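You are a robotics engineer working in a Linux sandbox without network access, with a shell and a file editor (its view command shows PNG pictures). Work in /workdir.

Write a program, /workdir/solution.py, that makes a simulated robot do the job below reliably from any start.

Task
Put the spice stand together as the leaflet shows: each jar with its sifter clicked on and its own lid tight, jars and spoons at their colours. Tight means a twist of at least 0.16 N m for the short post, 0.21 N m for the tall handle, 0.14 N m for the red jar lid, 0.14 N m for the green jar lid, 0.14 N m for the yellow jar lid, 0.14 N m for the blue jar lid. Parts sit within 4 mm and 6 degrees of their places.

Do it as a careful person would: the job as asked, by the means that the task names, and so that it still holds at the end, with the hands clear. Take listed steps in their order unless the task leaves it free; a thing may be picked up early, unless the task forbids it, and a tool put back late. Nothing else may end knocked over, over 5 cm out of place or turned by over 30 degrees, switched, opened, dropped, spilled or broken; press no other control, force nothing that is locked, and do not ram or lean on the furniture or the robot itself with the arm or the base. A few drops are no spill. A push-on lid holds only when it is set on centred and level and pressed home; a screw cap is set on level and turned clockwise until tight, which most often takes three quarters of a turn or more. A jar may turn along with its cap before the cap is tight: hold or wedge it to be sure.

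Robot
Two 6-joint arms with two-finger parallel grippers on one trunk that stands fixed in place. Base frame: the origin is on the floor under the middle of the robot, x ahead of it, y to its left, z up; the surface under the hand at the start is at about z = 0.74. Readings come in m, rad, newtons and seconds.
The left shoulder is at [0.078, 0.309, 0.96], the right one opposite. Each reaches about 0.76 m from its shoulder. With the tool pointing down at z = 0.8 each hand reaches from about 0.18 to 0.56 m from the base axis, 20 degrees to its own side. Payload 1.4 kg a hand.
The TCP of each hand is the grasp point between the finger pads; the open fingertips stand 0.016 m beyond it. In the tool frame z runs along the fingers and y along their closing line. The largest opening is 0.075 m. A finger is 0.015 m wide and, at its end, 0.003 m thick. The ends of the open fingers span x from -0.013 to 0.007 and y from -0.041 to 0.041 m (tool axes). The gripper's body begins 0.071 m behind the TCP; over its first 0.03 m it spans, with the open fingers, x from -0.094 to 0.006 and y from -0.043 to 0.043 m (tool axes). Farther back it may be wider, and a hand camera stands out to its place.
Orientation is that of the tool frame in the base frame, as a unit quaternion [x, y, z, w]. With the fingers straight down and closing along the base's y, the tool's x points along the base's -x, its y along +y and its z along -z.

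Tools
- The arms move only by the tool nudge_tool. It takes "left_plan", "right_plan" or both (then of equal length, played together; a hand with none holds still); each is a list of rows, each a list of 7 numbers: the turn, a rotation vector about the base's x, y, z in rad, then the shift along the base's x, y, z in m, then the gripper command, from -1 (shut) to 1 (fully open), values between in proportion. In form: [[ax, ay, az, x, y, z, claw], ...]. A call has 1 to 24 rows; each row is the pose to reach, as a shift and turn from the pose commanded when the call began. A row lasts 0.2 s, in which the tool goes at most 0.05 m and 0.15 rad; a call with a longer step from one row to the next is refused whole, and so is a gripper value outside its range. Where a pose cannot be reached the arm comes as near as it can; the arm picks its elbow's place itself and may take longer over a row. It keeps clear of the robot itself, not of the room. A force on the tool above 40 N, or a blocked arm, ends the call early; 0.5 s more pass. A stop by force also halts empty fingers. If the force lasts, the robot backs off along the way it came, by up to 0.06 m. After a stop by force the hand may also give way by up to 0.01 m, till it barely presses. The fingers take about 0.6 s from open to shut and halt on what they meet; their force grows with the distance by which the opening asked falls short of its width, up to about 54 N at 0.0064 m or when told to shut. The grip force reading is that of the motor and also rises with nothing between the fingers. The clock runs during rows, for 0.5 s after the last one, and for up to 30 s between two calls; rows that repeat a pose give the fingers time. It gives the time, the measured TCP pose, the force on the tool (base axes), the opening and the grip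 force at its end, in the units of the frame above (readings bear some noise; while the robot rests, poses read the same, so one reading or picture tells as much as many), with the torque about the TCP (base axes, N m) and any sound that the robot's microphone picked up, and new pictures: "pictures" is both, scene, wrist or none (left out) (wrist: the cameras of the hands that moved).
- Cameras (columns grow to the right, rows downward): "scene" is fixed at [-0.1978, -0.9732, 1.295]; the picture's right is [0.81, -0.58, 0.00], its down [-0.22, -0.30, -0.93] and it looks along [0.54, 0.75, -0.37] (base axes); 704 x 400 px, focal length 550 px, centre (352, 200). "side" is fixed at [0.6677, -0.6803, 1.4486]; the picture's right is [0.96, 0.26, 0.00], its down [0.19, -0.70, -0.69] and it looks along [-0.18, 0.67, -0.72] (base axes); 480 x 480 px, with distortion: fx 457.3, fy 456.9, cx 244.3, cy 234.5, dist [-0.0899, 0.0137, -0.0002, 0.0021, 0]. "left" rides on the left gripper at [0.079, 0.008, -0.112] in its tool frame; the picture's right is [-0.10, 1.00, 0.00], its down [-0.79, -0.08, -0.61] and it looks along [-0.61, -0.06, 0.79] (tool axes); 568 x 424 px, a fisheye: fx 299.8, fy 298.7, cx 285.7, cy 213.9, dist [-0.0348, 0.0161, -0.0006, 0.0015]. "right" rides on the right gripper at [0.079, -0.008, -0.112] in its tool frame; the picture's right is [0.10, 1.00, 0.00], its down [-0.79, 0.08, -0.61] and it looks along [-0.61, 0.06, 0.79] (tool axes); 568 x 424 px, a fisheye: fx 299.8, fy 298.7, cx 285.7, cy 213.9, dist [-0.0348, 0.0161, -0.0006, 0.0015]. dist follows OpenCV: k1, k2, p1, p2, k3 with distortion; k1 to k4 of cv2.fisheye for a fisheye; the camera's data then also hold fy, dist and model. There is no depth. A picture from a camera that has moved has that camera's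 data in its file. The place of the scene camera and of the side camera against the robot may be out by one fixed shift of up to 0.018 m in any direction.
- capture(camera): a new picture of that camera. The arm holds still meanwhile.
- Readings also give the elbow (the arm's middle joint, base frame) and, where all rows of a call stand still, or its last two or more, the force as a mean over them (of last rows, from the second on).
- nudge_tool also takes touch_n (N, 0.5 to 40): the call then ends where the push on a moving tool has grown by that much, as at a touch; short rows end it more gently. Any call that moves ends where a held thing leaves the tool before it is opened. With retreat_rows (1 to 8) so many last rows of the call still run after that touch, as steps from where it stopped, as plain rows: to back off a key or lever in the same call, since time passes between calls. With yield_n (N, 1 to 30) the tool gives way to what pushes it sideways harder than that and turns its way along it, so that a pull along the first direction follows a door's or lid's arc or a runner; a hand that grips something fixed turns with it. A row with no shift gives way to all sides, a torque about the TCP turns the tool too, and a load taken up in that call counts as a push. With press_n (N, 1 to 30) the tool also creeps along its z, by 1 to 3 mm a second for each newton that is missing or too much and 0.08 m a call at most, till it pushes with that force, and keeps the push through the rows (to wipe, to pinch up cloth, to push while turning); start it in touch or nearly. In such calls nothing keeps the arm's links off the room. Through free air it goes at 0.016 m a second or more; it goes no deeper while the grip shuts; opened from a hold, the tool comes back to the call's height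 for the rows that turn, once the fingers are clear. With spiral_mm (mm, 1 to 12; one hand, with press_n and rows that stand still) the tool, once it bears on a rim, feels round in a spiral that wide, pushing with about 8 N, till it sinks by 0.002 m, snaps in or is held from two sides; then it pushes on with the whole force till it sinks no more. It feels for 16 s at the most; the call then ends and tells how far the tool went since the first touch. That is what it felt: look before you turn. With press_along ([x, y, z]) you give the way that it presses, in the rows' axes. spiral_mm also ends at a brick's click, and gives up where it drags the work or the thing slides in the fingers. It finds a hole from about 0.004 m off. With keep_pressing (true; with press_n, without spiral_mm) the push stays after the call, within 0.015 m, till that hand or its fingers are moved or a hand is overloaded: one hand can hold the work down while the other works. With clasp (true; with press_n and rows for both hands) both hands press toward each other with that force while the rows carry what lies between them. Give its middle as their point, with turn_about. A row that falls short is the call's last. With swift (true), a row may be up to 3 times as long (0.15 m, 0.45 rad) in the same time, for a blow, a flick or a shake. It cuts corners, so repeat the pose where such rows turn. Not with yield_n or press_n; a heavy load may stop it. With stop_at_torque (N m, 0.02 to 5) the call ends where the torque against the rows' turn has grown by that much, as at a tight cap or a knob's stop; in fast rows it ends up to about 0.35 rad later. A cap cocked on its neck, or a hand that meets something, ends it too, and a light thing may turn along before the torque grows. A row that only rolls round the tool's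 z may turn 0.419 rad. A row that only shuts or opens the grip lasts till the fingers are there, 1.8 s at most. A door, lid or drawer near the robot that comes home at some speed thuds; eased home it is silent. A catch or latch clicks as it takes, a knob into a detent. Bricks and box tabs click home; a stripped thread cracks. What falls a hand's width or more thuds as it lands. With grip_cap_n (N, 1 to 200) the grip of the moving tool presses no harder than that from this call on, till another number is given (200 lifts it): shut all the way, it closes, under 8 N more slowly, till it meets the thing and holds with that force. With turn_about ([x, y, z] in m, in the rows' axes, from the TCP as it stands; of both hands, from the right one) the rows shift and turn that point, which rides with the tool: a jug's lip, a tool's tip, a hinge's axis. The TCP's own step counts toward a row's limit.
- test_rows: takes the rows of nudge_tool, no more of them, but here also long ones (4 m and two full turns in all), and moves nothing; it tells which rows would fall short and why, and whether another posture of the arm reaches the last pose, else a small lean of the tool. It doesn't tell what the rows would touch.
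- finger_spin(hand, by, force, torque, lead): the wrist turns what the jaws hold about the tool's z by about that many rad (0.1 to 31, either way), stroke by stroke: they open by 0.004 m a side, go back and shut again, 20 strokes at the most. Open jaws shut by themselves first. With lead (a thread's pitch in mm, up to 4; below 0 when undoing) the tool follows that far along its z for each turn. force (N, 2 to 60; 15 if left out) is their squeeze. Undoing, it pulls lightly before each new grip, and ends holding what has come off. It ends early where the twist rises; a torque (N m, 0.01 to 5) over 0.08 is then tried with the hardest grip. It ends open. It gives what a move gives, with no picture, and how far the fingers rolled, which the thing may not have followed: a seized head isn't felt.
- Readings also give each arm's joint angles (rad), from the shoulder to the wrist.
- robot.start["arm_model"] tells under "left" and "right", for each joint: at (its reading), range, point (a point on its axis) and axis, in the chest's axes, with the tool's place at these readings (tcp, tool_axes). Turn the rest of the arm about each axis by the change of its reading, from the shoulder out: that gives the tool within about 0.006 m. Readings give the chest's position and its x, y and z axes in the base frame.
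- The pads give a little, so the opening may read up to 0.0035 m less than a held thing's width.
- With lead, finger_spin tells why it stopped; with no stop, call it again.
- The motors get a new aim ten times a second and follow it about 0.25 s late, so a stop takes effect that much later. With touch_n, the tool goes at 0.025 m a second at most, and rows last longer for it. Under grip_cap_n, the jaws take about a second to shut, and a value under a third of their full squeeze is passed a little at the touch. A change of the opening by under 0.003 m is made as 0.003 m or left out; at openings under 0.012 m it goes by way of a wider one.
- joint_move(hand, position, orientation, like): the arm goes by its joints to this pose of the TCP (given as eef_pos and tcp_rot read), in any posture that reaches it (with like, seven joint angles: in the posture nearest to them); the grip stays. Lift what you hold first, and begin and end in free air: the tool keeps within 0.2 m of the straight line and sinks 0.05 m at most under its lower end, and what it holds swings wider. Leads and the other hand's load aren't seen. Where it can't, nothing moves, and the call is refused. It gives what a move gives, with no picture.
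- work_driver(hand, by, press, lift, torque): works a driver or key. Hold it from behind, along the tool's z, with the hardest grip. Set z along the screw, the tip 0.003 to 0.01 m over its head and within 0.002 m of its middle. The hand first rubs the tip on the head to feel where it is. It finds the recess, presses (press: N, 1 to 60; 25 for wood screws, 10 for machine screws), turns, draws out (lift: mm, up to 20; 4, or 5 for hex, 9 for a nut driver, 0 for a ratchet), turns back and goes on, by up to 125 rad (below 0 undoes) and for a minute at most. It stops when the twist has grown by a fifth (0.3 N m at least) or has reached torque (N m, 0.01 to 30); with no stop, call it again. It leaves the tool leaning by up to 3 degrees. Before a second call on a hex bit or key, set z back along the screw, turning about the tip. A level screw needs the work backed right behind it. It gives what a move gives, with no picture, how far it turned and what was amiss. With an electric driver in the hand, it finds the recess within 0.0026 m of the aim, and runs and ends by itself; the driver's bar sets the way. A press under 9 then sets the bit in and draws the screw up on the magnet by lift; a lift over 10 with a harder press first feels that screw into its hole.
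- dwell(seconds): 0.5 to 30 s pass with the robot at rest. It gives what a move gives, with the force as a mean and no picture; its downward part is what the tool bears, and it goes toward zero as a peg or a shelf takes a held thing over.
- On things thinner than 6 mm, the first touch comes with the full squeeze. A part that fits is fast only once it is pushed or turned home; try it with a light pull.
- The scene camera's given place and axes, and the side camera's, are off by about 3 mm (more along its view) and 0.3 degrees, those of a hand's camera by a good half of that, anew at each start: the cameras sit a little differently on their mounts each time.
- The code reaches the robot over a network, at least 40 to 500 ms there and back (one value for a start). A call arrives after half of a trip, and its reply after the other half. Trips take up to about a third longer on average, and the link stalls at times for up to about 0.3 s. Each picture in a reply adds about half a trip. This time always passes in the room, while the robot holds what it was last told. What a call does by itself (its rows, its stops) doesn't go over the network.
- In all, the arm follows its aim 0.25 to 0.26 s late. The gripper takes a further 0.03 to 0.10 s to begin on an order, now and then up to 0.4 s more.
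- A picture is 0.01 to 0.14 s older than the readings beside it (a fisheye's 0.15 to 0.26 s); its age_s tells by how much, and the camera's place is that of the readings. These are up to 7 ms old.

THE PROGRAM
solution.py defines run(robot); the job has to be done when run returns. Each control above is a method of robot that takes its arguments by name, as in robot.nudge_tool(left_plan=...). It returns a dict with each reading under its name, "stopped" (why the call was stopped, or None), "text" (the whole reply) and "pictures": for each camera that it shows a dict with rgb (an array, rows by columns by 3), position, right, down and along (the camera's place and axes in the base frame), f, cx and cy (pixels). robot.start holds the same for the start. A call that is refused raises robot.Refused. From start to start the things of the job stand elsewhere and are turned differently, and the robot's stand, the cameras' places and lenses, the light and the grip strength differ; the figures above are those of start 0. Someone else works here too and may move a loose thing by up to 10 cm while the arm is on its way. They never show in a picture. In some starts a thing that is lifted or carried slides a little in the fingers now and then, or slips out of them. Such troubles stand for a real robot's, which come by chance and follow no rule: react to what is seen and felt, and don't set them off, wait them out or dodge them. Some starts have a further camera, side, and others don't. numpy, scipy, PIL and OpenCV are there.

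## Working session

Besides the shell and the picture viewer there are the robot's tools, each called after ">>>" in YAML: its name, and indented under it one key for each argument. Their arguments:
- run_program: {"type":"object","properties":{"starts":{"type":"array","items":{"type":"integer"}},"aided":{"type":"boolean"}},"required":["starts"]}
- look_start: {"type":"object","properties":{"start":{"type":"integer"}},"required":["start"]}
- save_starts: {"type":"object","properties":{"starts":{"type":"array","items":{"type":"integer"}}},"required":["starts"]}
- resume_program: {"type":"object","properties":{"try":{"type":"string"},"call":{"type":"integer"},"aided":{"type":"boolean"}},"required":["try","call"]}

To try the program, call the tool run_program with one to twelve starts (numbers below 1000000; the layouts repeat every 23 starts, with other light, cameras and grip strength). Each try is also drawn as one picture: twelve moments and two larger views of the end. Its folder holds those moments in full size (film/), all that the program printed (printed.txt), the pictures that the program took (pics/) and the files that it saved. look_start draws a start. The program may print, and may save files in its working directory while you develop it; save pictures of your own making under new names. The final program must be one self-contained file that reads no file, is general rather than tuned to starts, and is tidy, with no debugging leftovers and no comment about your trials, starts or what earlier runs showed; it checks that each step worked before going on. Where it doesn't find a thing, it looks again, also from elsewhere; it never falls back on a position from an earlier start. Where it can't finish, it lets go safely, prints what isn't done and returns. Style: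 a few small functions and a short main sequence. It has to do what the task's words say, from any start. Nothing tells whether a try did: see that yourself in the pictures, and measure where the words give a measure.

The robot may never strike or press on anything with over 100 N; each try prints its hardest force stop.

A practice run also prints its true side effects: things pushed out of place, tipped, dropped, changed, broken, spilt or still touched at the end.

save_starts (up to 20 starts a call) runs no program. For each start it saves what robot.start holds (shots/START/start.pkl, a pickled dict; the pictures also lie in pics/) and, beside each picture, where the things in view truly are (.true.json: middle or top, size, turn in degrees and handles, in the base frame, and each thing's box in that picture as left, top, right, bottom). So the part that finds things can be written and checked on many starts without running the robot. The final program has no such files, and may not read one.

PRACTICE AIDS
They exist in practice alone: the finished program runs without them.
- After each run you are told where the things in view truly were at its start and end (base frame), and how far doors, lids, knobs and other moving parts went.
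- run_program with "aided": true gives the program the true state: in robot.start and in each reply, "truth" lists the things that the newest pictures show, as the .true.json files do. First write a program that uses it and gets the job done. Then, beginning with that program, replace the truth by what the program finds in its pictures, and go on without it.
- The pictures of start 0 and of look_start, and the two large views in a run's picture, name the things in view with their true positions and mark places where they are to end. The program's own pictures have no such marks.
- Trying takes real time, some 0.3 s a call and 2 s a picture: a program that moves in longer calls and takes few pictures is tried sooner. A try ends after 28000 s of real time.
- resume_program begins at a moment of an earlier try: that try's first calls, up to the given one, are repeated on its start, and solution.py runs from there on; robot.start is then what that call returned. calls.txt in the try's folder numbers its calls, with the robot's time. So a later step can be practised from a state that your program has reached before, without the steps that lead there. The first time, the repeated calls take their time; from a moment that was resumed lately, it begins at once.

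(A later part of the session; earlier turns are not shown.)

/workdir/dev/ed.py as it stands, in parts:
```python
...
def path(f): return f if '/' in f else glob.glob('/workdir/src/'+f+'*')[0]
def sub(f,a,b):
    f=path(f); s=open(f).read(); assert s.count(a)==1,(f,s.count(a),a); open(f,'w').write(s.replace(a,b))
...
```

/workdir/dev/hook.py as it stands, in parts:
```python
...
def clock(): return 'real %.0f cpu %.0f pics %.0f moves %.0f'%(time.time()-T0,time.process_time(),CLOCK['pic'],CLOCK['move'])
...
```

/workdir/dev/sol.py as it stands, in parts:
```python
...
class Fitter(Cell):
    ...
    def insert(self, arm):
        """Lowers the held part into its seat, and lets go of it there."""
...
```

```bash
cd /workdir && cat src/h_job.py; cat dev/hook.py
```

```text
# ---------------------------------------------------------------- joining the parts

Thread = namedtuple("Thread", "tight pitch grip")
THREADS = {"post": Thread(0.16, 1.25 * MM, 50), "handle": Thread(0.21, 1.25 * MM, 50), "lid": Thread(0.14, 4 * MM, 60)}
SUNFLOWER = polar(np.sqrt(np.arange(16)), 2.4 * np.arange(16))


class Fitter(Cell):
    """Sets parts into their seats, screws them tight and clicks them home."""

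    def jostle(self, part):
        """Allows for the play of all that bears a part which has been pushed on."""
        plays = {"jar": sigma(0.3, 0, 1.2, 0), "plate": sigma(0.1, 2, 0.3, 0), "base": sigma(0, 0, 0.5, 0)}
        while part := part.holder:
            self.scene.loosen(part, plays.get(part.kind, np.zeros(6)))

    def probe(self, arm, over, spacing):
        """Dabs the held part onto its seat at one spot after another, till it goes in."""
        part = arm.load
        (rim, rest, slack, push), foot, drift = FITS[part.kind], part.local[:3, 3], np.zeros(3)

        def spot():
            return (inv(part.place) @ part.pose)[:3, 3]

        def bear(spots, shares):
            if arm.push(over(np.array(spots)), np.outer(shares, -push * Z), foot):
                raise Trouble(f"the {part.name} meets something")

        for aside in SUNFLOWER * spacing:
            hop = [aside + drift + (rim + rise * MM) * Z for rise in (2.5, 2.5, 1, -0.5, -2)]
            bear([spot() * [1, 1, 0] + hop[0] * Z, *hop], [0, 0, 0, 0, 0.3, 1])
            drift += 0.3 * (aside - spot()) * [1, 1, 0]
            step = 4 * MM
            while spot()[2] < rim - 1.3 * MM:
                rim, level = spot()[2], spot() * [0.5, 0.5, 0]
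                bear(level + np.outer(np.linspace(rim, max(rim - step, rest - 2 * MM), 4), Z), np.ones(4))
                step = min(2 * step, 12 * MM)
            rim = spot()[2]
            if rim < rest + slack:
                return

    def insert(self, arm):
        """Lowers the held part into its seat, and lets go of it there."""
        part = arm.load
        mouth, rest, slack, _ = FITS[part.kind]
        tool = self.spin_for(arm, part.place @ shift(rest * Z), mouth - rest + 0.015)

        def over(spot):
            return part.place @ shift(spot) @ self.fitted(arm, tool)

        self.descend(arm, part, lambda: over((mouth + 0.015) * Z))
        for spacing in (0.55, 0.7, 0.9, 0.6, 0.8, 1.1):
            arm.glide(over((mouth + 5 * MM) * Z), 0.3)
            self.check_load(arm)
            arm.settle(over((mouth + 3 * MM) * Z), part.local[:3, 3], 1.2 * MM)
            self.probe(arm, over, spacing * MM)
            self.jostle(part)
            self.check_load(arm)
            arm.relax()
            if (inv(part.place) @ part.pose)[2, 3] < max(rest + slack, mouth - (6 * MM if part.kind == "lid" else 0.03)):
                break
        else:
            raise Trouble(f"the {part.name} does not enter its seat")
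        rest *= part.kind != "spoon"
        yaw = about(Z, rotvec(inv(part.place) @ part.pose)[2] * (not part.round))
        self.scene.put(part, part.place @ shift(rest * Z) @ yaw, part.holder, sigma(1.5, 6, 0.6, 2))
        part.seated = True
        self.let_go(arm, arm.width)
        if not self.sits(arm, part, min(rest + slack + 3 * MM, mouth - 1.5 * MM)):
            part.seated = False
            raise Trouble(f"the {part.name} does not sit in its place")

    def sits(self, arm, part, height):
        """Whether pictures, if need be from several sides, show a part level in its seat and under this height."""
        def good():
            miss = inv(part.seat) @ part.local
            return miss[2, 3] < height and norm(miss[:2, 3]) < 5 * MM and miss[2, 2] > np.cos(6 * DEG)

        seen = self.look(arm, part)
        for arm, tool in [] if seen >= 0.5 and good() else self.planner.vantages(part, 3):
            self.travel(arm, tool)
            self.jostle(part)
            self.scene.loosen(part, sigma(1, 3, 0.5, 1.5))
            seen = max(seen, share := self.look(arm, part))
            if share >= 0.5 and good():
                break
        if seen < 0.36:
            part.seated, part.lost = False, True
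        return part.seated and good()

    def wind(self, arm, part, tool, span, reserve):
        """Turns the gripped part clockwise by up to this angle. Gives the angle reached, and whether the part has
        stood up to the torque that makes it tight, with a reserve for the friction in the joints."""
        (tight, pitch, _), press = THREADS[part.kind], PRESSES[part.kind]
        angles = np.arange(0, span + 8 * DEG, 0.5 * DEG)
        sinks = np.minimum(angles * pitch / (2 * np.pi), max((part.local - part.seat)[2, 3], 0))
        path = part.pose @ shift(np.outer(-sinks, Z)) @ about(Z, -angles) @ tool
        point, end = apply(inv(tool), tool[2, 3] * Z), len(path) - 16

        def reached():
            return norm(rotvec(inv(path) @ arm.pose)).argmin()

        def holds():
            for _ in range(2):
                if arm.push(path[[min(reached() + 5, len(path) - 1)]], -press * Z, point):
                    raise Trouble(f"the {part.name} cannot be turned")
                if arm.moment(part.middle) < 0.6 * tight + 0.05:
                    return False
            return arm.moment(part.middle) > tight + reserve

        firm = holds()
        for _ in range(8):
            if firm or reached() > end - 12:
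                break
            stopped = arm.push(path[reached():end + 1:14][:22], -press * Z, point, stop_at_torque=0.13)
            firm = (stopped or arm.moment(part.middle) > tight) and holds()
        part.local = part.local @ shift(-sinks[reached()] * Z)
        return angles[reached()], firm

    def screw(self, part):
        """Turns a part clockwise, stroke by stroke, till it is tight. A lid is pressed down hard meanwhile,
        so that its jar stays put."""
        arm, tool, width, span, cost = self.planner.stroke(part)
        if cost == np.inf:
            raise Trouble(f"no hand can turn the {part.name}")
        self.reach_for(arm, part, tool, width)
        opening, thread, turned = arm.opening, THREADS[part.kind], 0
        length = FITS[part.kind].rest / thread.pitch * 2 * np.pi
        for _ in range(int((length + 3 * np.pi) / span) + 3):
            arm.settle(part.pose @ tool, within=1.3 * MM)
            arm.jaws(0, thread.grip)
            if abs(arm.gap - width) > 4.5 * MM:
                raise Trouble(f"the {part.name} is not gripped well")
            angle, firm = self.wind(arm, part, tool, span, 0.1 if turned < length + np.pi else 0.06)
            turned += angle
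            arm.relax()
            arm.jaws(opening)
            self.scene.loosen(part, sigma(0.2, 0, 0.05, 0.7))
            self.jostle(part)
            if firm:
                self.let_go(arm, width)
                if self.sits(arm, part, 3 * MM):
                    return
                break
            back = np.linspace(-angle, 0, int(angle / (7 * DEG)) + 2)
            arm.drive([arm.reading(T) for T in part.pose @ about(Z, back) @ tool], 1)
            self.look(arm, part)
        raise Trouble(f"the {part.name} does not go down tight")

    def click(self, part):
        """Presses on a sifter with the shut fingertips, harder and harder, till it is heard to snap home."""
        arm, tool, _, _, cost = self.planner.stroke(part, "press", [0])
        if cost == np.inf:
            raise Trouble(f"no hand can press on the {part.name}")
        arm.jaws(0, GRIPS["press"][3])
        self.descend(arm, part, lambda: part.pose @ shift(0.02 * Z) @ tool)
        arm.settle(part.pose @ shift(0.004 * Z) @ tool, 16 * MM * Z, 1.3 * MM)
        snaps = arm.snaps
        for force in (3, 14, 22, 28, 33, 37):
            if arm.push([part.pose @ tool], -force * Z, 16 * MM * Z) or arm.snaps > snaps:
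                break
        arm.relax()
        arm.glide(shift(0.03 * Z) @ arm.pose)
        arm.jaws(OPEN)
        if arm.snaps == snaps:
            part.seated = False
            raise Trouble(f"the {part.name} does not click")
        self.scene.put(part, part.place, part.holder, sigma(1, 0, 0.3, 1))


# ---------------------------------------------------------------- the job

class Job(Fitter):
    """Follows the leaflet part by part, and starts a part anew where something goes wrong."""

    def next_move(self, part):
        """The next move that brings a part nearer to its seat, and whether it ends there."""
        mouth, rest, *_ = FITS[part.kind]
        for yaws in self.planner.facings() if part.kind == "plate" else [[0]]:
            seats = [shift(part.seat[:3, 3]) @ about(Z, yaw) for yaw in yaws]
            goals = [part.holder.pose @ seat @ shift(rest * Z) for seat in seats]
            if move := self.planner.next_move(part, goals, mouth - rest + 0.015):
                for seat, goal in zip(seats, goals):
                    if move.goal is goal:
                        part.seat = seat
                        return move, True
                return move, False
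        raise Trouble(f"no hand can bring the {part.name} to its place")

    def fetch(self, part):
        """Gets a part into a hand that can seat it, clearing the way and changing the grip as needed."""
        for _ in range(8):
            if self.stale or not (part.found and part.holder.found):
                self.search()
            if not (part.found and part.holder.found):
                raise Trouble(f"the {part.name} or its place is not in sight")
            move, last = self.next_move(part)
            if last:
                self.pick(move)
                return move.arm
            self.carry_out(move)
        raise Trouble(f"the {part.name} gets no nearer to its place")

    def berth(self):
        """Slides a base that stands too far off for the work to where the hands reach all round it."""
        for _ in range(8):
            if self.stale or not self.scene.base.found:
                self.search()
            if not self.scene.base.found or remoteness(self.scene.base.middle) < 0.465:
                return
            if not (move := self.planner.berth()):
                raise Trouble("the base cannot be brought nearer")
            self.carry_out(move)

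    def mount(self, part):
        if not part.seated:
            self.insert(self.fetch(part))
        if self.stale:
            self.search()
        if part.kind in THREADS:
            self.screw(part)
        elif part.kind == "sifter":
            self.click(part)
        part.done = True

    def free(self, arm):
        """Gets a hand out of touch with everything."""
        arm.reset()
        arm.bias *= 0
        if arm.load and arm.gap < arm.width - 5 * MM:
            arm.load.lost, arm.load, self.stale = True, None, True
        if not arm.load and arm.opening == 0:
            arm.jaws(min(arm.gap + 2 * PLAY, OPEN))
        for _ in range(4):
            if self.planner.gap(arm, arm.true(arm.q)[None], arm.gap)[0] < 0.012:
                arm.glide(shift(0.02 * Z) @ arm.pose if arm.load else arm.pose @ shift(-0.02 * Z), 0.3)

    def recover(self):
        """Frees the hands, finds what has moved, and puts down what is held."""
        for arm in self.arms:
            self.free(arm)
        if self.stale:
            self.search()
        for arm in self.arms:
            if arm.load:
                spots = self.planner.spots(arm.load, [(self.scene.base.middle, 0.1)], 8)
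                spots.insert(0 if arm.origin[2, 3] < TABLE + 0.03 else len(spots), arm.origin)
                self.set_down(arm, min(spots, key=lambda spot: self.spins(arm, spot, 0.03)[1].min() // 3))
        self.upset = False

    def attempt(self, step, *parts):
        """Tries a step several times, each time in a somewhat different way."""
        self.suspects = set()
        for k in range(7):
            self.planner.whim = 0.5 * k
            try:
                if self.upset:
                    self.recover()
                return step(*parts)
            except (Trouble, self.robot.Refused) as trouble:
                print(trouble)
                self.upset = True
        return None

    def ready(self, part):
        """Whether all that has to come before a part is done."""
        before = [other for step in self.scene.steps for other in step if other.holder is part.holder]
        return (part.holder.done or part.holder is self.scene.base) and all(
            other.done for other in before[:before.index(part)] if other.kind in ("plate", "sifter"))

    def ease(self, part):
        """How hard it is to take a part as things lie; the easiest goes first."""
        return self.planner.holds(part, part.pose).min() if part.found else np.inf

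    def park(self):
        for arm in self.arms:
            arm.opening = OPEN
            self.travel(arm, lookout(arm, *PARK))


def run(robot):
    job = Job(robot)
    job.attempt(job.survey)
    job.attempt(job.berth)
    for step in job.scene.steps:
        waiting = [part for part in step if job.ready(part)]
        while waiting:
            waiting.sort(key=job.ease)
            job.attempt(job.mount, waiting.pop(0))
    job.attempt(job.park)
    missing = [part.name for step in job.scene.steps for part in step if not part.done]
    print("Not done: " + ", ".join(missing) if missing else "The spice stand is put together.")
"""development only: logging, overlays, checkpoints"""
import os,pickle,time,sys
import sol
from sol import *
cv2.setNumThreads(1)
np.set_printoptions(precision=1,suppress=True,linewidth=200)
class Counted:
    def __init__(s,robot,n=0): s._r=robot; s.Refused=robot.Refused; s.start=robot.start; s.n=n; s.last=robot.start; s.truth=robot.start.get('truth'); s.t=robot.start['time_s']
    def __getattr__(s,name):
        if name.startswith('_'): raise AttributeError(name)
        def call(**kw):
            t0=time.time(); r=getattr(s._r,name)(**kw); CLOCK['pic' if r.get('pictures') else 'move']+=time.time()-t0; s.n+=1; s.last=r; s.t=r.get('time_s',s.t)
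            if r.get('truth') and r.get('pictures'): s.truth=r['truth']
            extra=[l for l in r['text'].split('\n') if l and not l.startswith(('left_','right_','chest','time_s','left j','right j')) and 'picture' not in l and 'stops so far' not in l and 'camera' not in l]
            if extra or r['stopped']: log('  robot:',r['stopped'] or '',*[l[:200] for l in extra if l not in str(r['stopped'])])
            return r
        return call
ROBOT=None; CLOCK={'pic':0,'move':0}; T0=time.time()
def clock(): return 'real %.0f cpu %.0f pics %.0f moves %.0f'%(time.time()-T0,time.process_time(),CLOCK['pic'],CLOCK['move'])
def log(*a): print(f'[{ROBOT.n} {ROBOT.t:.0f}s]',*a,flush=True)
def overlay(sc,v,sup,zoom=1.5):
    im=cv2.resize(v.rgb[...,::-1],None,fx=zoom,fy=zoom,interpolation=cv2.INTER_CUBIC)
    for p in sup:
        o=Outline(v,p,p.pose,sc.rods(but=p))
        if not len(o): continue
        off,f=o.edges()
        for u,g in zip(o.pixels,f&(abs(off)<1.3)): cv2.circle(im,tuple(((u+.5)*zoom*8-4).astype(int).tolist()),7,(255,255,0) if g else (255,0,255),-1,shift=3)
        cv2.putText(im,'%.2f'%sup[p],tuple((o.pixels.mean(0)*zoom).astype(int).tolist()),0,.4,(0,0,0),1)
    return im
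_absorb=Scene.absorb
def absorb(self,view,first=None):
    before=first.pose if first is not None and first.found else None
    sup=_absorb(self,view,first); os.makedirs('v',exist_ok=True)
    if first is not None or VERBOSE:
        im=overlay(self,view,sup); cv2.putText(im,f'{ROBOT.n} {first.name if first else ""}',(5,20),0,.7,(0,0,255),2)
        cv2.imwrite(f'v/{ROBOT.n:04d}.jpg',im,[1,85])
        if first is not None: log('  look',first.name,'%.2f'%sup.get(first,-1),'moved',(first.pose-before)[:3,3]*1e3,'%.1fdeg'%np.degrees(np.arccos(min(1,first.pose[:3,2]@before[:3,2]))),'low:',*[f'{p.name} {s:.2f}' for p,s in sup.items() if s<.5 and p is not first])
    return sup
VERBOSE=False
Scene.absorb=absorb
def checkpoint(cell,tag):
    rb=cell.robot; cell.robot=None
    keep=[(a.robot,a.reply) for a in cell.arms]
    for a in cell.arms: a.robot=a.reply=None
    pickle.dump((cell,ROBOT.n),open(f'ck_{tag}.pkl','wb'))
    for a,(r,p) in zip(cell.arms,keep): a.robot,a.reply=r,p
    cell.robot=rb
def begin(robot,ck=None):
    global ROBOT
    if ck:
        cell,n=pickle.load(open(f'/workdir/runs/{ck}.pkl','rb')); ROBOT=Counted(robot,n)
        for a in cell.arms: a.robot=ROBOT; a.read(robot.start)
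        cell.__class__=Job; cell.robot=ROBOT; cell.suspects=set(); cell.fresh=set()
        for p in cell.scene.all: p.shape=Shape(p.kind,p.colour)
        return cell
    ROBOT=Counted(robot); return Job(ROBOT)
def truth(name):
    return [t for t in (ROBOT.truth or []) if name in t['name']]
def describe(m):
    g=grips(m.part.kind,m.part.colour); T=m.part.pose@m.tool; ac=lambda c:np.degrees(np.arccos(min(1,c)))
    return '%s %s %s t%.0f p%.0f i%.0f -> %s %s'%(m.arm.hand[0],m.part.name,'PULL' if m.grip is None else 'h%.0f'%(g.points[m.grip][2]*1e3),ac(-m.tool[2,2])*np.sign(m.tool[2,0]),ac(-T[2,2]),np.degrees(np.arcsin(abs(T[2,1]))),'up' if m.goal[2,2]>.7 else 'lying',m.goal[:2,3].round(2).tolist())
def exerted(arm,at,moved=0):
    """force and torque about the point at, from the joints' deflection"""
    w=np.linalg.solve(screws(arm.side,arm.q).T,STIFFNESS*(arm.aim-arm.q-arm.bias-DRAG*moved))
    return w[3:],w[:3]-np.cross(at,w[3:])
def rel(arm,seat):
    D=inv(seat)@arm.load.pose; return 'at %s tilt %.1f'%(D[:3,3]*1e3,np.degrees(np.arccos(min(1,D[2,2]))))
_settle=Arm.settle
def settle(self,pose,point=np.zeros(3),*a,**kw):
    n=ROBOT.n; _settle(self,pose,point,*a,**kw); log('  settle',ROBOT.n-n,(apply(self.pose,point)-apply(pose,point))*1e3,'bias',self.bias*1e3,'spare %.2f'%ik(self.side,pose)[1])
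Arm.settle=settle
def rims(sc,v,p):
    """median miss (mm, outward) of each rim and flank of a part"""
    o=Outline(v,p,p.pose,sc.rods(but=p),400); off,f=o.edges(5.); J=np.einsum('mi,mij->mj',o.normal,o.slope)[:,3:]; mm=off/norm(J)*1e3
    flank=abs(o.rows[:,5])>.5; key=np.c_[norm(o.rows[:,:2])*1e3,np.where(flank,-1,o.rows[:,2]*1e3),np.where(flank,np.sign(o.normal[:,0]),np.where(abs(J[:,2])>.4*norm(J),np.sign(J[:,2]),0))].round()
    return ' | '.join('r%d z%d %+d: %.1f (%d/%d)'%(*k,np.median(mm[m&f]) if (m&f).any() else 9,(m&f).sum(),m.sum()) for k in np.unique(key,axis=0) for m in [(key==k).all(1)] if m.sum()>2)
def orbit(c,arm,p,views):
    for yaw,pitch,roll,d in views:
        h=np.arctan2(*(p.middle-shoulder(arm.side))[1::-1])+yaw; T=tool_pose(p.middle,h,pitch,roll)@shift(-d*Z)
        if ik(arm.side,T)[1]<.05: log('no',yaw,pitch,roll); continue
        c.travel(arm,T); v=arm.picture(); c.scene.absorb(v,p); print('   ',rims(c.scene,v,p))
_push=Arm.push
def push(self,poses,force,*a,**kw):
    why=_push(self,poses,force,*a,**kw); T=poses[-1]; pt=self.load.local[:3,3] if self.load else np.zeros(3)
    if self.load: log('  push at',(inv(self.load.place)@self.load.pose)[:3,3]*1e3,'F',self.reply[self.hand+'_force'])
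    else: log('  push',np.atleast_2d(force)[-1].round(0),'off',(apply(self.pose,pt)-apply(T,pt))*1e3,'rot',np.degrees(rotvec(self.pose@inv(T))),'F',self.reply[self.hand+'_force'],'Mz %.2f'%self.reply[self.hand+'_moment'][2],'axis %.2f'%self.moment(apply(self.pose,a[0] if a else pt)))
    return why
Arm.push=push
def brief(*names):
    return ' '.join('%s %s z%s yaw %s tilt %s;'%(t['name'],t['centre'][:2],t['foot_top_z'],t['yaw'],t['tilt']) for n in names for t in truth(n))
_find=Scene.find
def find(self,part,views,area,lying):
    e,pose=_find(self,part,views,area,lying); m=apply(pose,part.height/2*Z)
    if part.kind in('post','handle') or part.parent or e<.35: log('  find',part.name,'%.2f'%e,m[:2].round(3).tolist(),'axis %.0f'%np.degrees(np.arctan2(pose[1,2],pose[0,2])) if lying else 'up',len(views))
    return e,pose
Scene.find=find

_next=Job.next_move
def next_move(self,part):
    m,last=_next(self,part); log('MOVE',describe(m),'last' if last else ''); return m,last
Job.next_move=next_move
_stroke=Planner.stroke
def stroke(self,part,*a):
    s=_stroke(self,part,*a)
    if part.seated: log('STROKE',part.name,s.arm.hand,'span %.0f tilt %.0f cost %.1f'%(np.degrees(s.span),np.degrees(np.arccos(min(1,-s.tool[2,2]))),s.cost))
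    return s
Planner.stroke=stroke
_mount=Job.mount
def mount(self,part):
    log('MOUNT',part.name,clock())
    if CHECK: checkpoint(self,'%04d'%ROBOT.n)
    try: _mount(self,part)
    except (Trouble,self.robot.Refused) as e: raise
    log('DONE',part.name)
Job.mount=mount
CHECK=True
sol.print=lambda *a: log('TROUBLE',*a)
_jaws=Arm.jaws
def jaws(self,opening,force=None):
    _jaws(self,opening,force)
    if opening==0: log('  grip %.1f F %.0f'%(self.gap*1e3,self.reply[self.hand+'_grasp_force']))
Arm.jaws=jaws
_search=Cell.search
def search(self):
    log('SEARCH'); _search(self); log('  lost:',[p.name for p in self.scene.all if not p.found])
Cell.search=search
_sits=Fitter.sits
def sits(self,arm,part,height):
    ok=_sits(self,arm,part,height)
    m=inv(part.seat)@part.local; log('CONFIRM',part.name,m[:3,3]*1e3,'tilt %.1f'%np.degrees(np.arccos(min(1,m[2,2]))),'' if ok else 'BAD'); return ok
Fitter.sits=sits
_berth=Planner.berth
def berth(self):
    m=_berth(self); log('MOVE berth',m and describe(m)); return m
Planner.berth=berth
def whole(robot,ck=None,stop=99):
    """the job, from a checkpoint on; gives up after so many troubles"""
    job=begin(robot,ck)
    if not ck: job.attempt(job.survey); log('SURVEY',[p.name for p in job.scene.all if not p.found],clock()); checkpoint(job,'%04ds'%ROBOT.n)
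    if not job.scene.post.seated: job.attempt(job.berth)
    for step in job.scene.steps:
        waiting=[part for part in step if job.ready(part) and not part.done]
        while waiting:
            waiting.sort(key=job.ease); part=waiting.pop(0)
            job.attempt(job.mount,part)
            if not part.done: log('GAVE UP',part.name); return
    job.attempt(job.park); log('END',clock())

import builtins,io
_out=[]
def quiet(fn):
    """keeps the log in log.txt, so that the tool's reply stays short"""
    def run(robot):
        f=open('log.txt','w'); old=sys.stdout; sys.stdout=f
        try: fn(robot)
        finally: sys.stdout=old; f.close(); print(*[l[:110] for l in open('log.txt') if 'TROUBLE' in l or 'GAVE' in l or 'END' in l][-12:],sep='')
    return run
```

```bash
cd /workdir && cat dev/t_dry.py; cat dev/t_plan.py; cat /tmp/t.py; cat dev/ed.py dev/lg.sh build.py solution.py
```

```text
"""the whole job on a kinematic stand-in, without pictures. Arguments: layouts (truth scenes) or checkpoints"""
import sys,time,pickle; sys.path[:0]=['/workdir/dev','/workdir']
import sol
from t_plan import *
OUT=[]; rnd=np.random.default_rng(0)
sol.DRAG=np.zeros(6); sol.FLEX=0; sol.print=lambda *a: OUT.append('!!'+str(a[0]).replace('the ',''))
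def send(self,aims,openings=None,pictures='none',**o):
    aims=np.clip(aims,*LIMITS.T); self.q=self.aim=aims[-1]
    if openings: self.opening=openings[-1]
    if own_gap(self.side,*arm_balls(self.side,aims,self.opening)).min()<-.003: OUT.append('BODY')
Arm.send=send; Arm.reset=lambda s:None
_push=Arm.push
def push(self,poses,forces,*a,**k):
    _push(self,poses,forces,*a,**k); self.q=self.aim=np.clip(self.reading(poses[-1]),*LIMITS.T); self.snaps+=np.min(forces)<-30; self.n=getattr(self,'n',0)+1
Arm.push=push; Arm.moment=lambda s,a:.5*(s.n>4)
def jaws(self,o,f=None): self.opening=o; self.gap=o or getattr(self,'w',0)
Arm.jaws=jaws
_reach=Cell.reach_for
def reach(self,arm,part,tool,width): arm.w=width; arm.n=0; _reach(self,arm,part,tool,width)
Cell.reach_for=reach
def look(self,arm,part): self.fresh.add(part); return 1.
Cell.look=look
def search(self): self.stale=False; self.tour()
Cell.search=search; Arm.picture=lambda s:None
_pick=Cell.pick
def pick(self,m):
    _pick(self,m); a=m.arm; a.load.local=twist(rnd.normal(size=6)*[.005,.025,.005,.0007,0,.0007])@a.load.local
Cell.pick=pick
Fitter.probe=lambda s,arm,over,sp: arm.glide(over(FITS[arm.load.kind].rest*Z))
Fitter.sits=lambda s,*a:True
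def desc(m,last=False): return '%s:%s PULL p%.0f'%(m.arm.hand[0],m.part.name,np.degrees(np.arccos(-(m.part.pose@m.tool)[2,2]))) if m.grip is None else describe(m,last)+('%s'%m.goal[:2,3].round(2) if m.part.kind=='base' else '')
_carry=Cell.carry_out
def carry(self,m): OUT.append(desc(m)); _carry(self,m)
Cell.carry_out=carry
_next=Job.next_move
def nxt(self,part):
    m,last=_next(self,part)
    if last and V and (m.part.pose@m.tool)[2,2]>-.75: OUT.append(desc(m,True))
    return m,last
Job.next_move=nxt
_stroke=Planner.stroke
def stroke(self,part,*a):
    s=_stroke(self,part,*a)
    if part.seated and not a: OUT.append('(%s%.0f/%.0f)'%(s.arm.hand[0],s.span/DEG,np.arccos(min(1,-s.tool[2,2]))/DEG))
    return s
Planner.stroke=stroke
V=False
def dry(s):
    global rnd; OUT.clear(); t0=time.time()
    if s.isdigit():
        rnd=np.random.default_rng(int(s)); job=truth_job(int(s)%23,(int(s)//23%2,int(s)//23%2))
        for a in job.arms: a.error[:6]=rnd.normal(size=6)*ARM_SPREAD[:6]
    else:
        job=pickle.load(open(f'/workdir/runs/{s}.pkl','rb'))[0]; job.fresh=set()
    job.robot=type('R',(),{'Refused':ZeroDivisionError}); job.stale=False
    for a in job.arms: a.bias*=0
    if not job.scene.post.seated: job.attempt(job.berth)
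    for step in job.scene.steps:
        w=[p for p in step if job.ready(p) and not p.done]
        while w: w.sort(key=job.ease); job.attempt(job.mount,w.pop(0))
    job.attempt(job.park)
    out=[o for k,o in enumerate(OUT) if k==0 or o!=OUT[k-1]]
    print(s,*out,'MISSING' if (m:=[p.name for st in job.scene.steps for p in st if not p.done]) else '',*m,'%.0fs'%(time.time()-t0),flush=True)
if __name__=='__main__':
    for s in sys.argv[1:]: dry(s)
import sys,time; sys.path[:0]=['/workdir/dev','/workdir']
from sol import *
from tools_truth import things,start
from t_find import short
cv2.setNumThreads(1)
class R:
    def __init__(s,st): s.start=st
Z0=sigma(0,0,0,0)
def truth_job(s,flip=(0,0)):
    job=Job(R(start(s))); sc=job.scene
    th=things(s); base=[t for t in th if 'base' in t['name']][0]
    for t in th:
        n=short(t['name']); p=[p for p in sc.all if p.name==n and not p.parent][0]; yaw=np.radians(t['yaw']); c=np.array(t['centre'])
        if p.kind=='spoon':
            yaw+=np.pi/2
            if polar(1,yaw)@(c-base['centre'])<0: yaw+=np.pi
        if p.kind=='handle': yaw+=np.pi/2+np.pi*flip[1]
        if p.kind=='post': yaw+=np.pi*flip[0]
        sc.put(p,sc.table.spot(c,yaw)@shift(12*MM*Z*(p.kind=='plate'))@p.rest(p.long),sc.table,Z0)
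    d=polar(1,np.radians(base['yaw']+90)); side=np.array([d[1],-d[0],0])
    todo=[(sc.lids[1],(-.12,.25),side),(sc.lids[2],(-.02,.26),side)]+[(p,o,d) for p,o in zip([p for p in sc.sifters if not p.parent],((0,-.13),(.07,-.12),(-.1,-.1)))]
    for p,off,way in todo:
        for k in range(20):
            c=base['centre']+d*off[0]+side*off[1]+way*.005*k
            if min(o.distance(np.array([[c[0],c[1],.745]]))[0] for o in sc.known)>p.radius+.012: break
        sc.put(p,sc.table.spot(c),sc.table,Z0)
    job.planner.hull=patch(sc.known); job.planner.taboo.append((sc.plate.middle,.12)); return job
def describe(m,last):
    g=grips(m.part.kind,m.part.colour); T=m.part.pose@m.tool
    return '%s:%s h%.0f t%.0f p%.0f%s%s'%(m.arm.hand[0],m.part.name,g.points[m.grip][2]*1e3,np.degrees(np.arccos(min(1,-m.tool[2,2])))*np.sign(m.tool[2,0]),np.degrees(np.arccos(min(1,-T[2,2]))),' i%.0f'%np.degrees(np.arcsin(abs(T[2,1]))) if abs(T[2,1])>.15 else '','' if last else '>up' if m.goal[2,2]>.7 else '>ly')
def simulate(job,part):
    out=[]; sc=job.scene
    for k in range(8):
        try: m,last=job.next_move(part)
        except Trouble: out.append('STUCK:'+part.name); break
        if not last or part.kind in('post','handle','spoon') or (m.part.pose@m.tool)[2,2]>-.8: out.append(describe(m,last))
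        if last: break
        sc.put(m.part,m.goal,sc.table,Z0)
    else: out.append('LOOP')
    sc.put(part,part.place@shift(FITS[part.kind].rest*Z*(part.kind!='spoon')),part.holder,Z0); part.seated=True
    if part.kind in THREADS or part.kind=='sifter':
        s=job.planner.stroke(part) if part.kind!='sifter' else job.planner.stroke(part,'press',[0])
        out.append('NOSTROKE' if s.cost==np.inf else '(%s%.0f/%.0f)'%(s.arm.hand[0],np.degrees(s.span),np.degrees(np.arccos(min(1,-s.tool[2,2])))))
    sc.put(part,part.place,part.holder,Z0); part.done=True
    return out
if __name__=='__main__':
    for s in map(int,sys.argv[1:]):
        job=truth_job(s); t0=time.time(); out=[]
        for step in job.scene.steps:
            w=list(step)
            while w: w.sort(key=job.ease); out+=simulate(job,w.pop(0))
            out.append('|')
        print(s,job.scene.base.middle[:2].round(2),*out,'%.0fs'%(time.time()-t0),flush=True)
import sys; sys.path[:0]=['/workdir/dev','/workdir']
import t_dry; from t_dry import *
np.set_printoptions(precision=1,suppress=True,linewidth=200)
_n=Job.next_move; seen=set()
def n(self,part):
    try: return _n(self,part)
    except Trouble:
        if part.kind=='spoon' and part not in seen:
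            seen.add(part); pl=self.planner; pl.whim=0; g=grips('spoon',part.colour)
            a=pl.holds(part,part.pose); b=pl.holds(part,part.place@shift(.015*Z),.062); d=part.place[:3,3]-self.scene.base.middle
            tilt=np.degrees(np.arccos(-g.tools[:,0,2,2]))*np.sign(g.tools[:,0,2,0])
            f=lambda c:[sorted({int(round(t)) for t in tilt[np.isfinite(c[k].min(1))]}) for k in(0,1)]
            print(part.name,'at',part.middle[:2]*100,'socket dir %.0f'%np.degrees(np.arctan2(d[1],d[0])),'pick',f(a),'place',f(b),'spots',len(pl.spots(part,[(self.scene.base.middle,.104)])))
        raise
Job.next_move=n
for s in sys.argv[1:]: dry(s)
import glob
def path(f): return f if '/' in f else glob.glob('/workdir/src/'+f+'*')[0]
def sub(f,a,b):
    f=path(f); s=open(f).read(); assert s.count(a)==1,(f,s.count(a),a); open(f,'w').write(s.replace(a,b))
def cut(f,a,b,new):
    """replace from the start of a up to (not including) b"""
    f=path(f); s=open(f).read(); assert s.count(a)==1,(f,s.count(a),a); i=s.index(a); j=s.index(b,i+1) if b else len(s); open(f,'w').write(s[:i]+new+s[j:])
#!/bin/bash
# lg.sh run from to [width]
awk -v a=$2 -v b=$3 '{n=$1; gsub(/\[/,"",n)} /^\[/ && n+0>=a && n+0<=b' /workdir/runs/$1/log.txt | sed -E 's/^\[([0-9]+) [0-9]+s\]/\1/; s/  +/ /g; s/\[ /[/g; s/ \]/]/g' | cut -c1-${4:-200}
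import glob,sys
text=''.join(open(f).read() for f in sorted(glob.glob('/workdir/src/[a-z]_*.py')))
open('/workdir/dev/sol.py','w').write(text)
if len(sys.argv)>1:
    open('/workdir/solution.py','w').write(text+('' if sys.argv[1]=='final' else '\n\n'+open('/workdir/dev/hook.py').read()+'\n'+open(sys.argv[1]).read()))
import sys; sys.path.insert(0,'/workdir/dev')
from hook import *
run=quiet(whole)
```

View /workdir/pics/map.png

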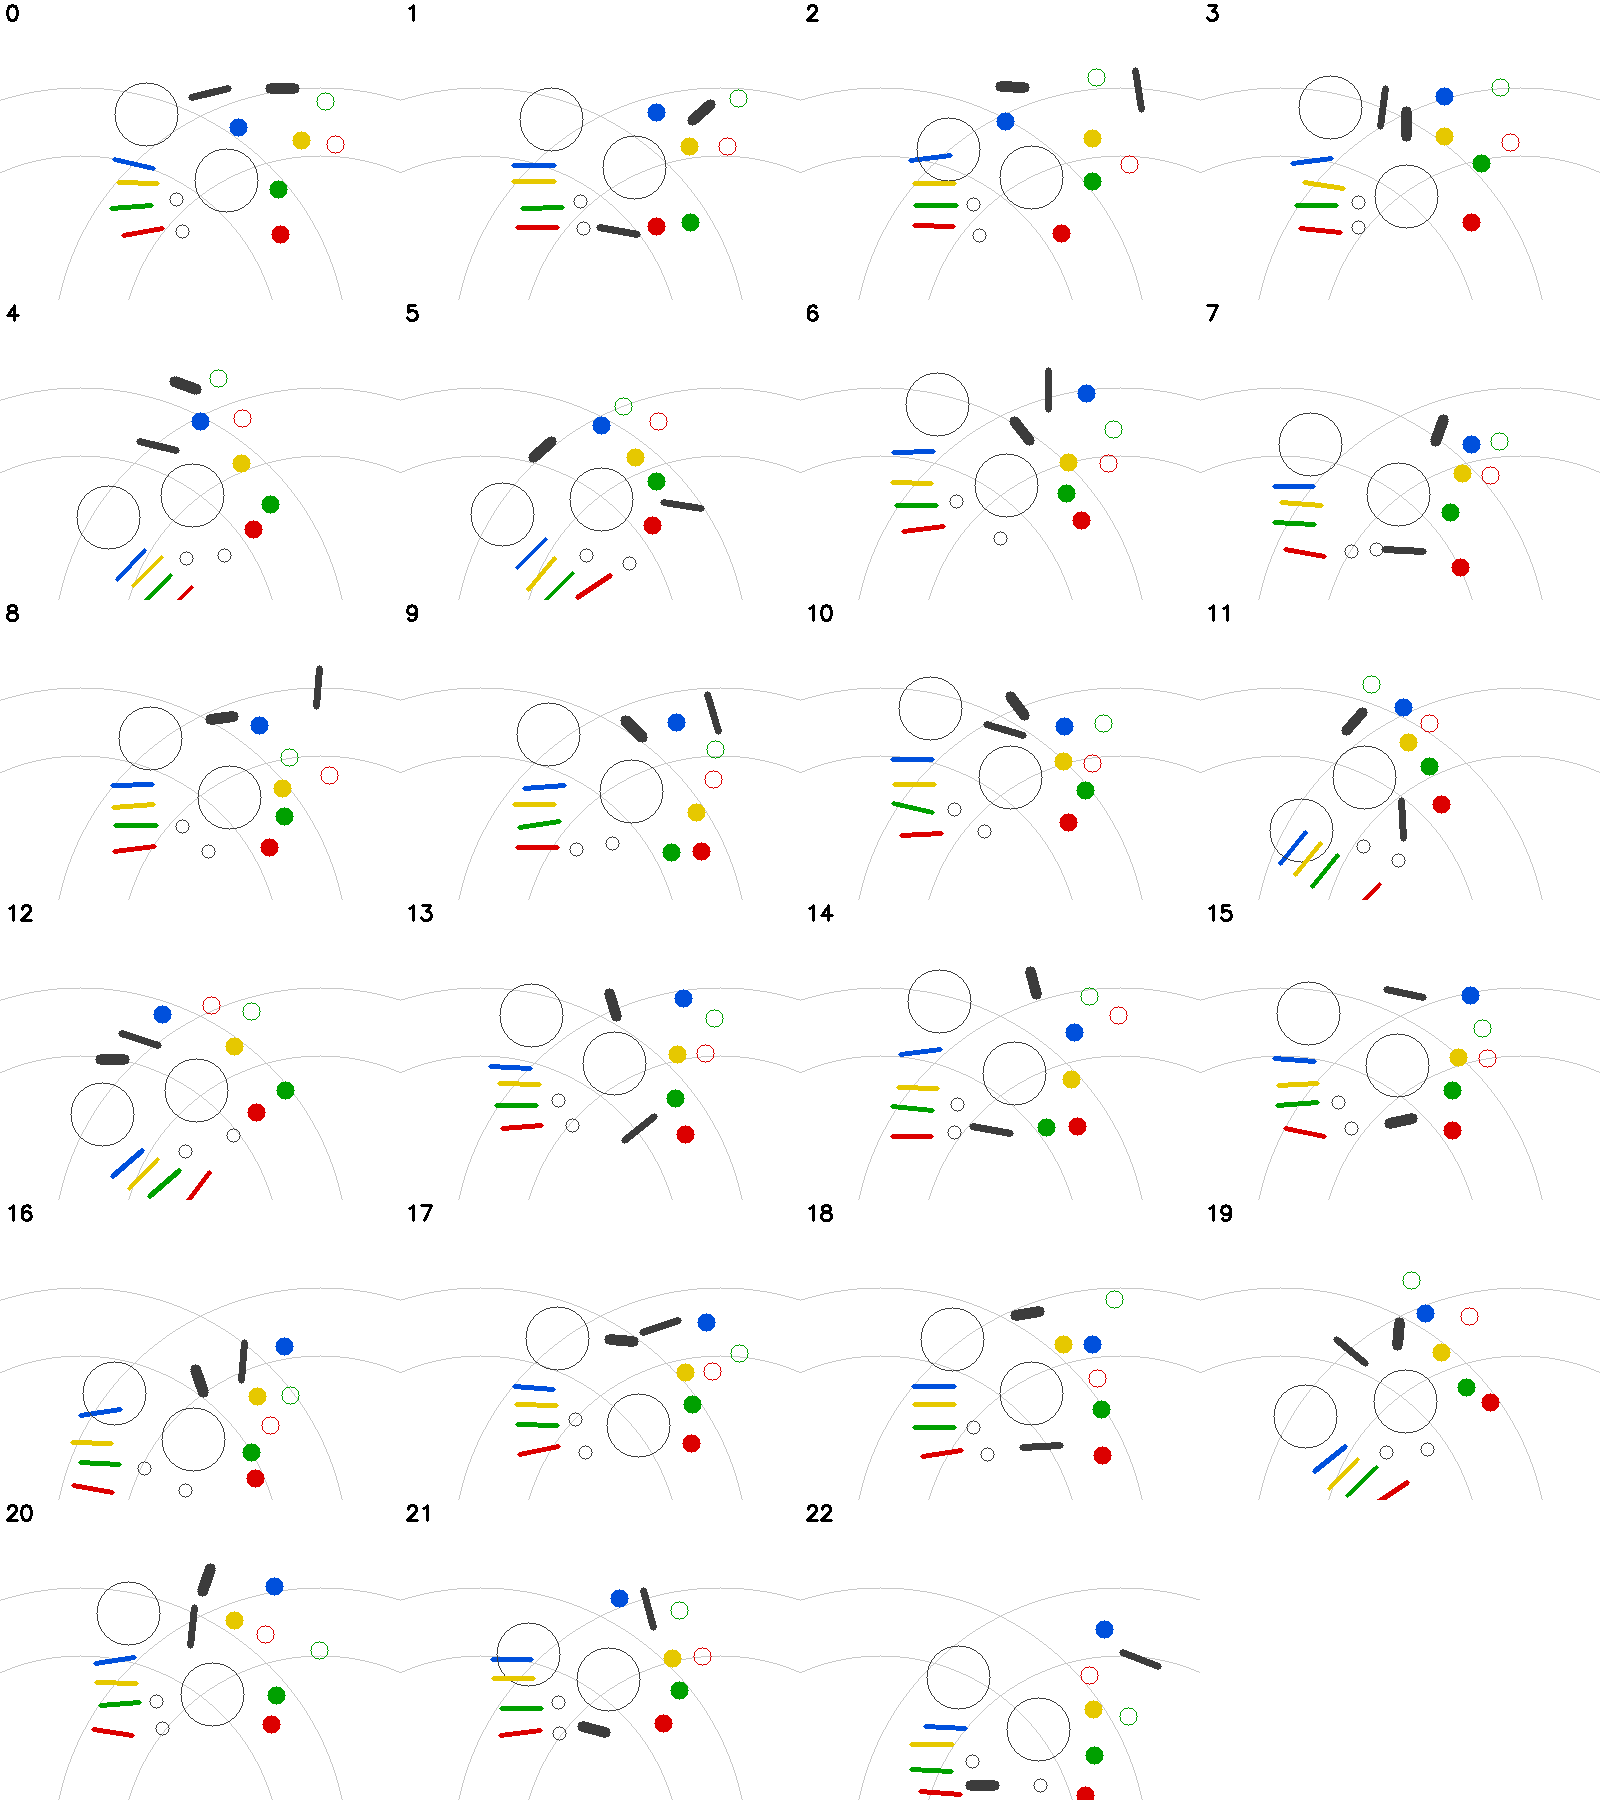

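```bash
cd /workdir && python3 - <<'E'
import sys; sys.path.insert(0,'dev')
from ed import *
sub('/workdir/dev/hook.py',"def clock(): return 'real %.0f cpu %.0f pics %.0f moves %.0f'%(time.time()-T0,time.process_time(),CLOCK['pic'],CLOCK['move'])","import resource\ndef clock(): return 'real %.0f cpu %.0f pics %.0f moves %.0f MB %.0f'%(time.time()-T0,time.process_time(),CLOCK['pic'],CLOCK['move'],resource.getrusage(0).ru_maxrss/1024)")
E
python3 build.py; free -m; df -h /workdir | tail -1; du -sh runs
```

```text
               total        used        free      shared  buff/cache   available
Mem:            3984         315        3603          13         295        3669
Swap:              0           0           0
/dev/vda        252G  3.8G   78G   5% /
1.6G	runs
```

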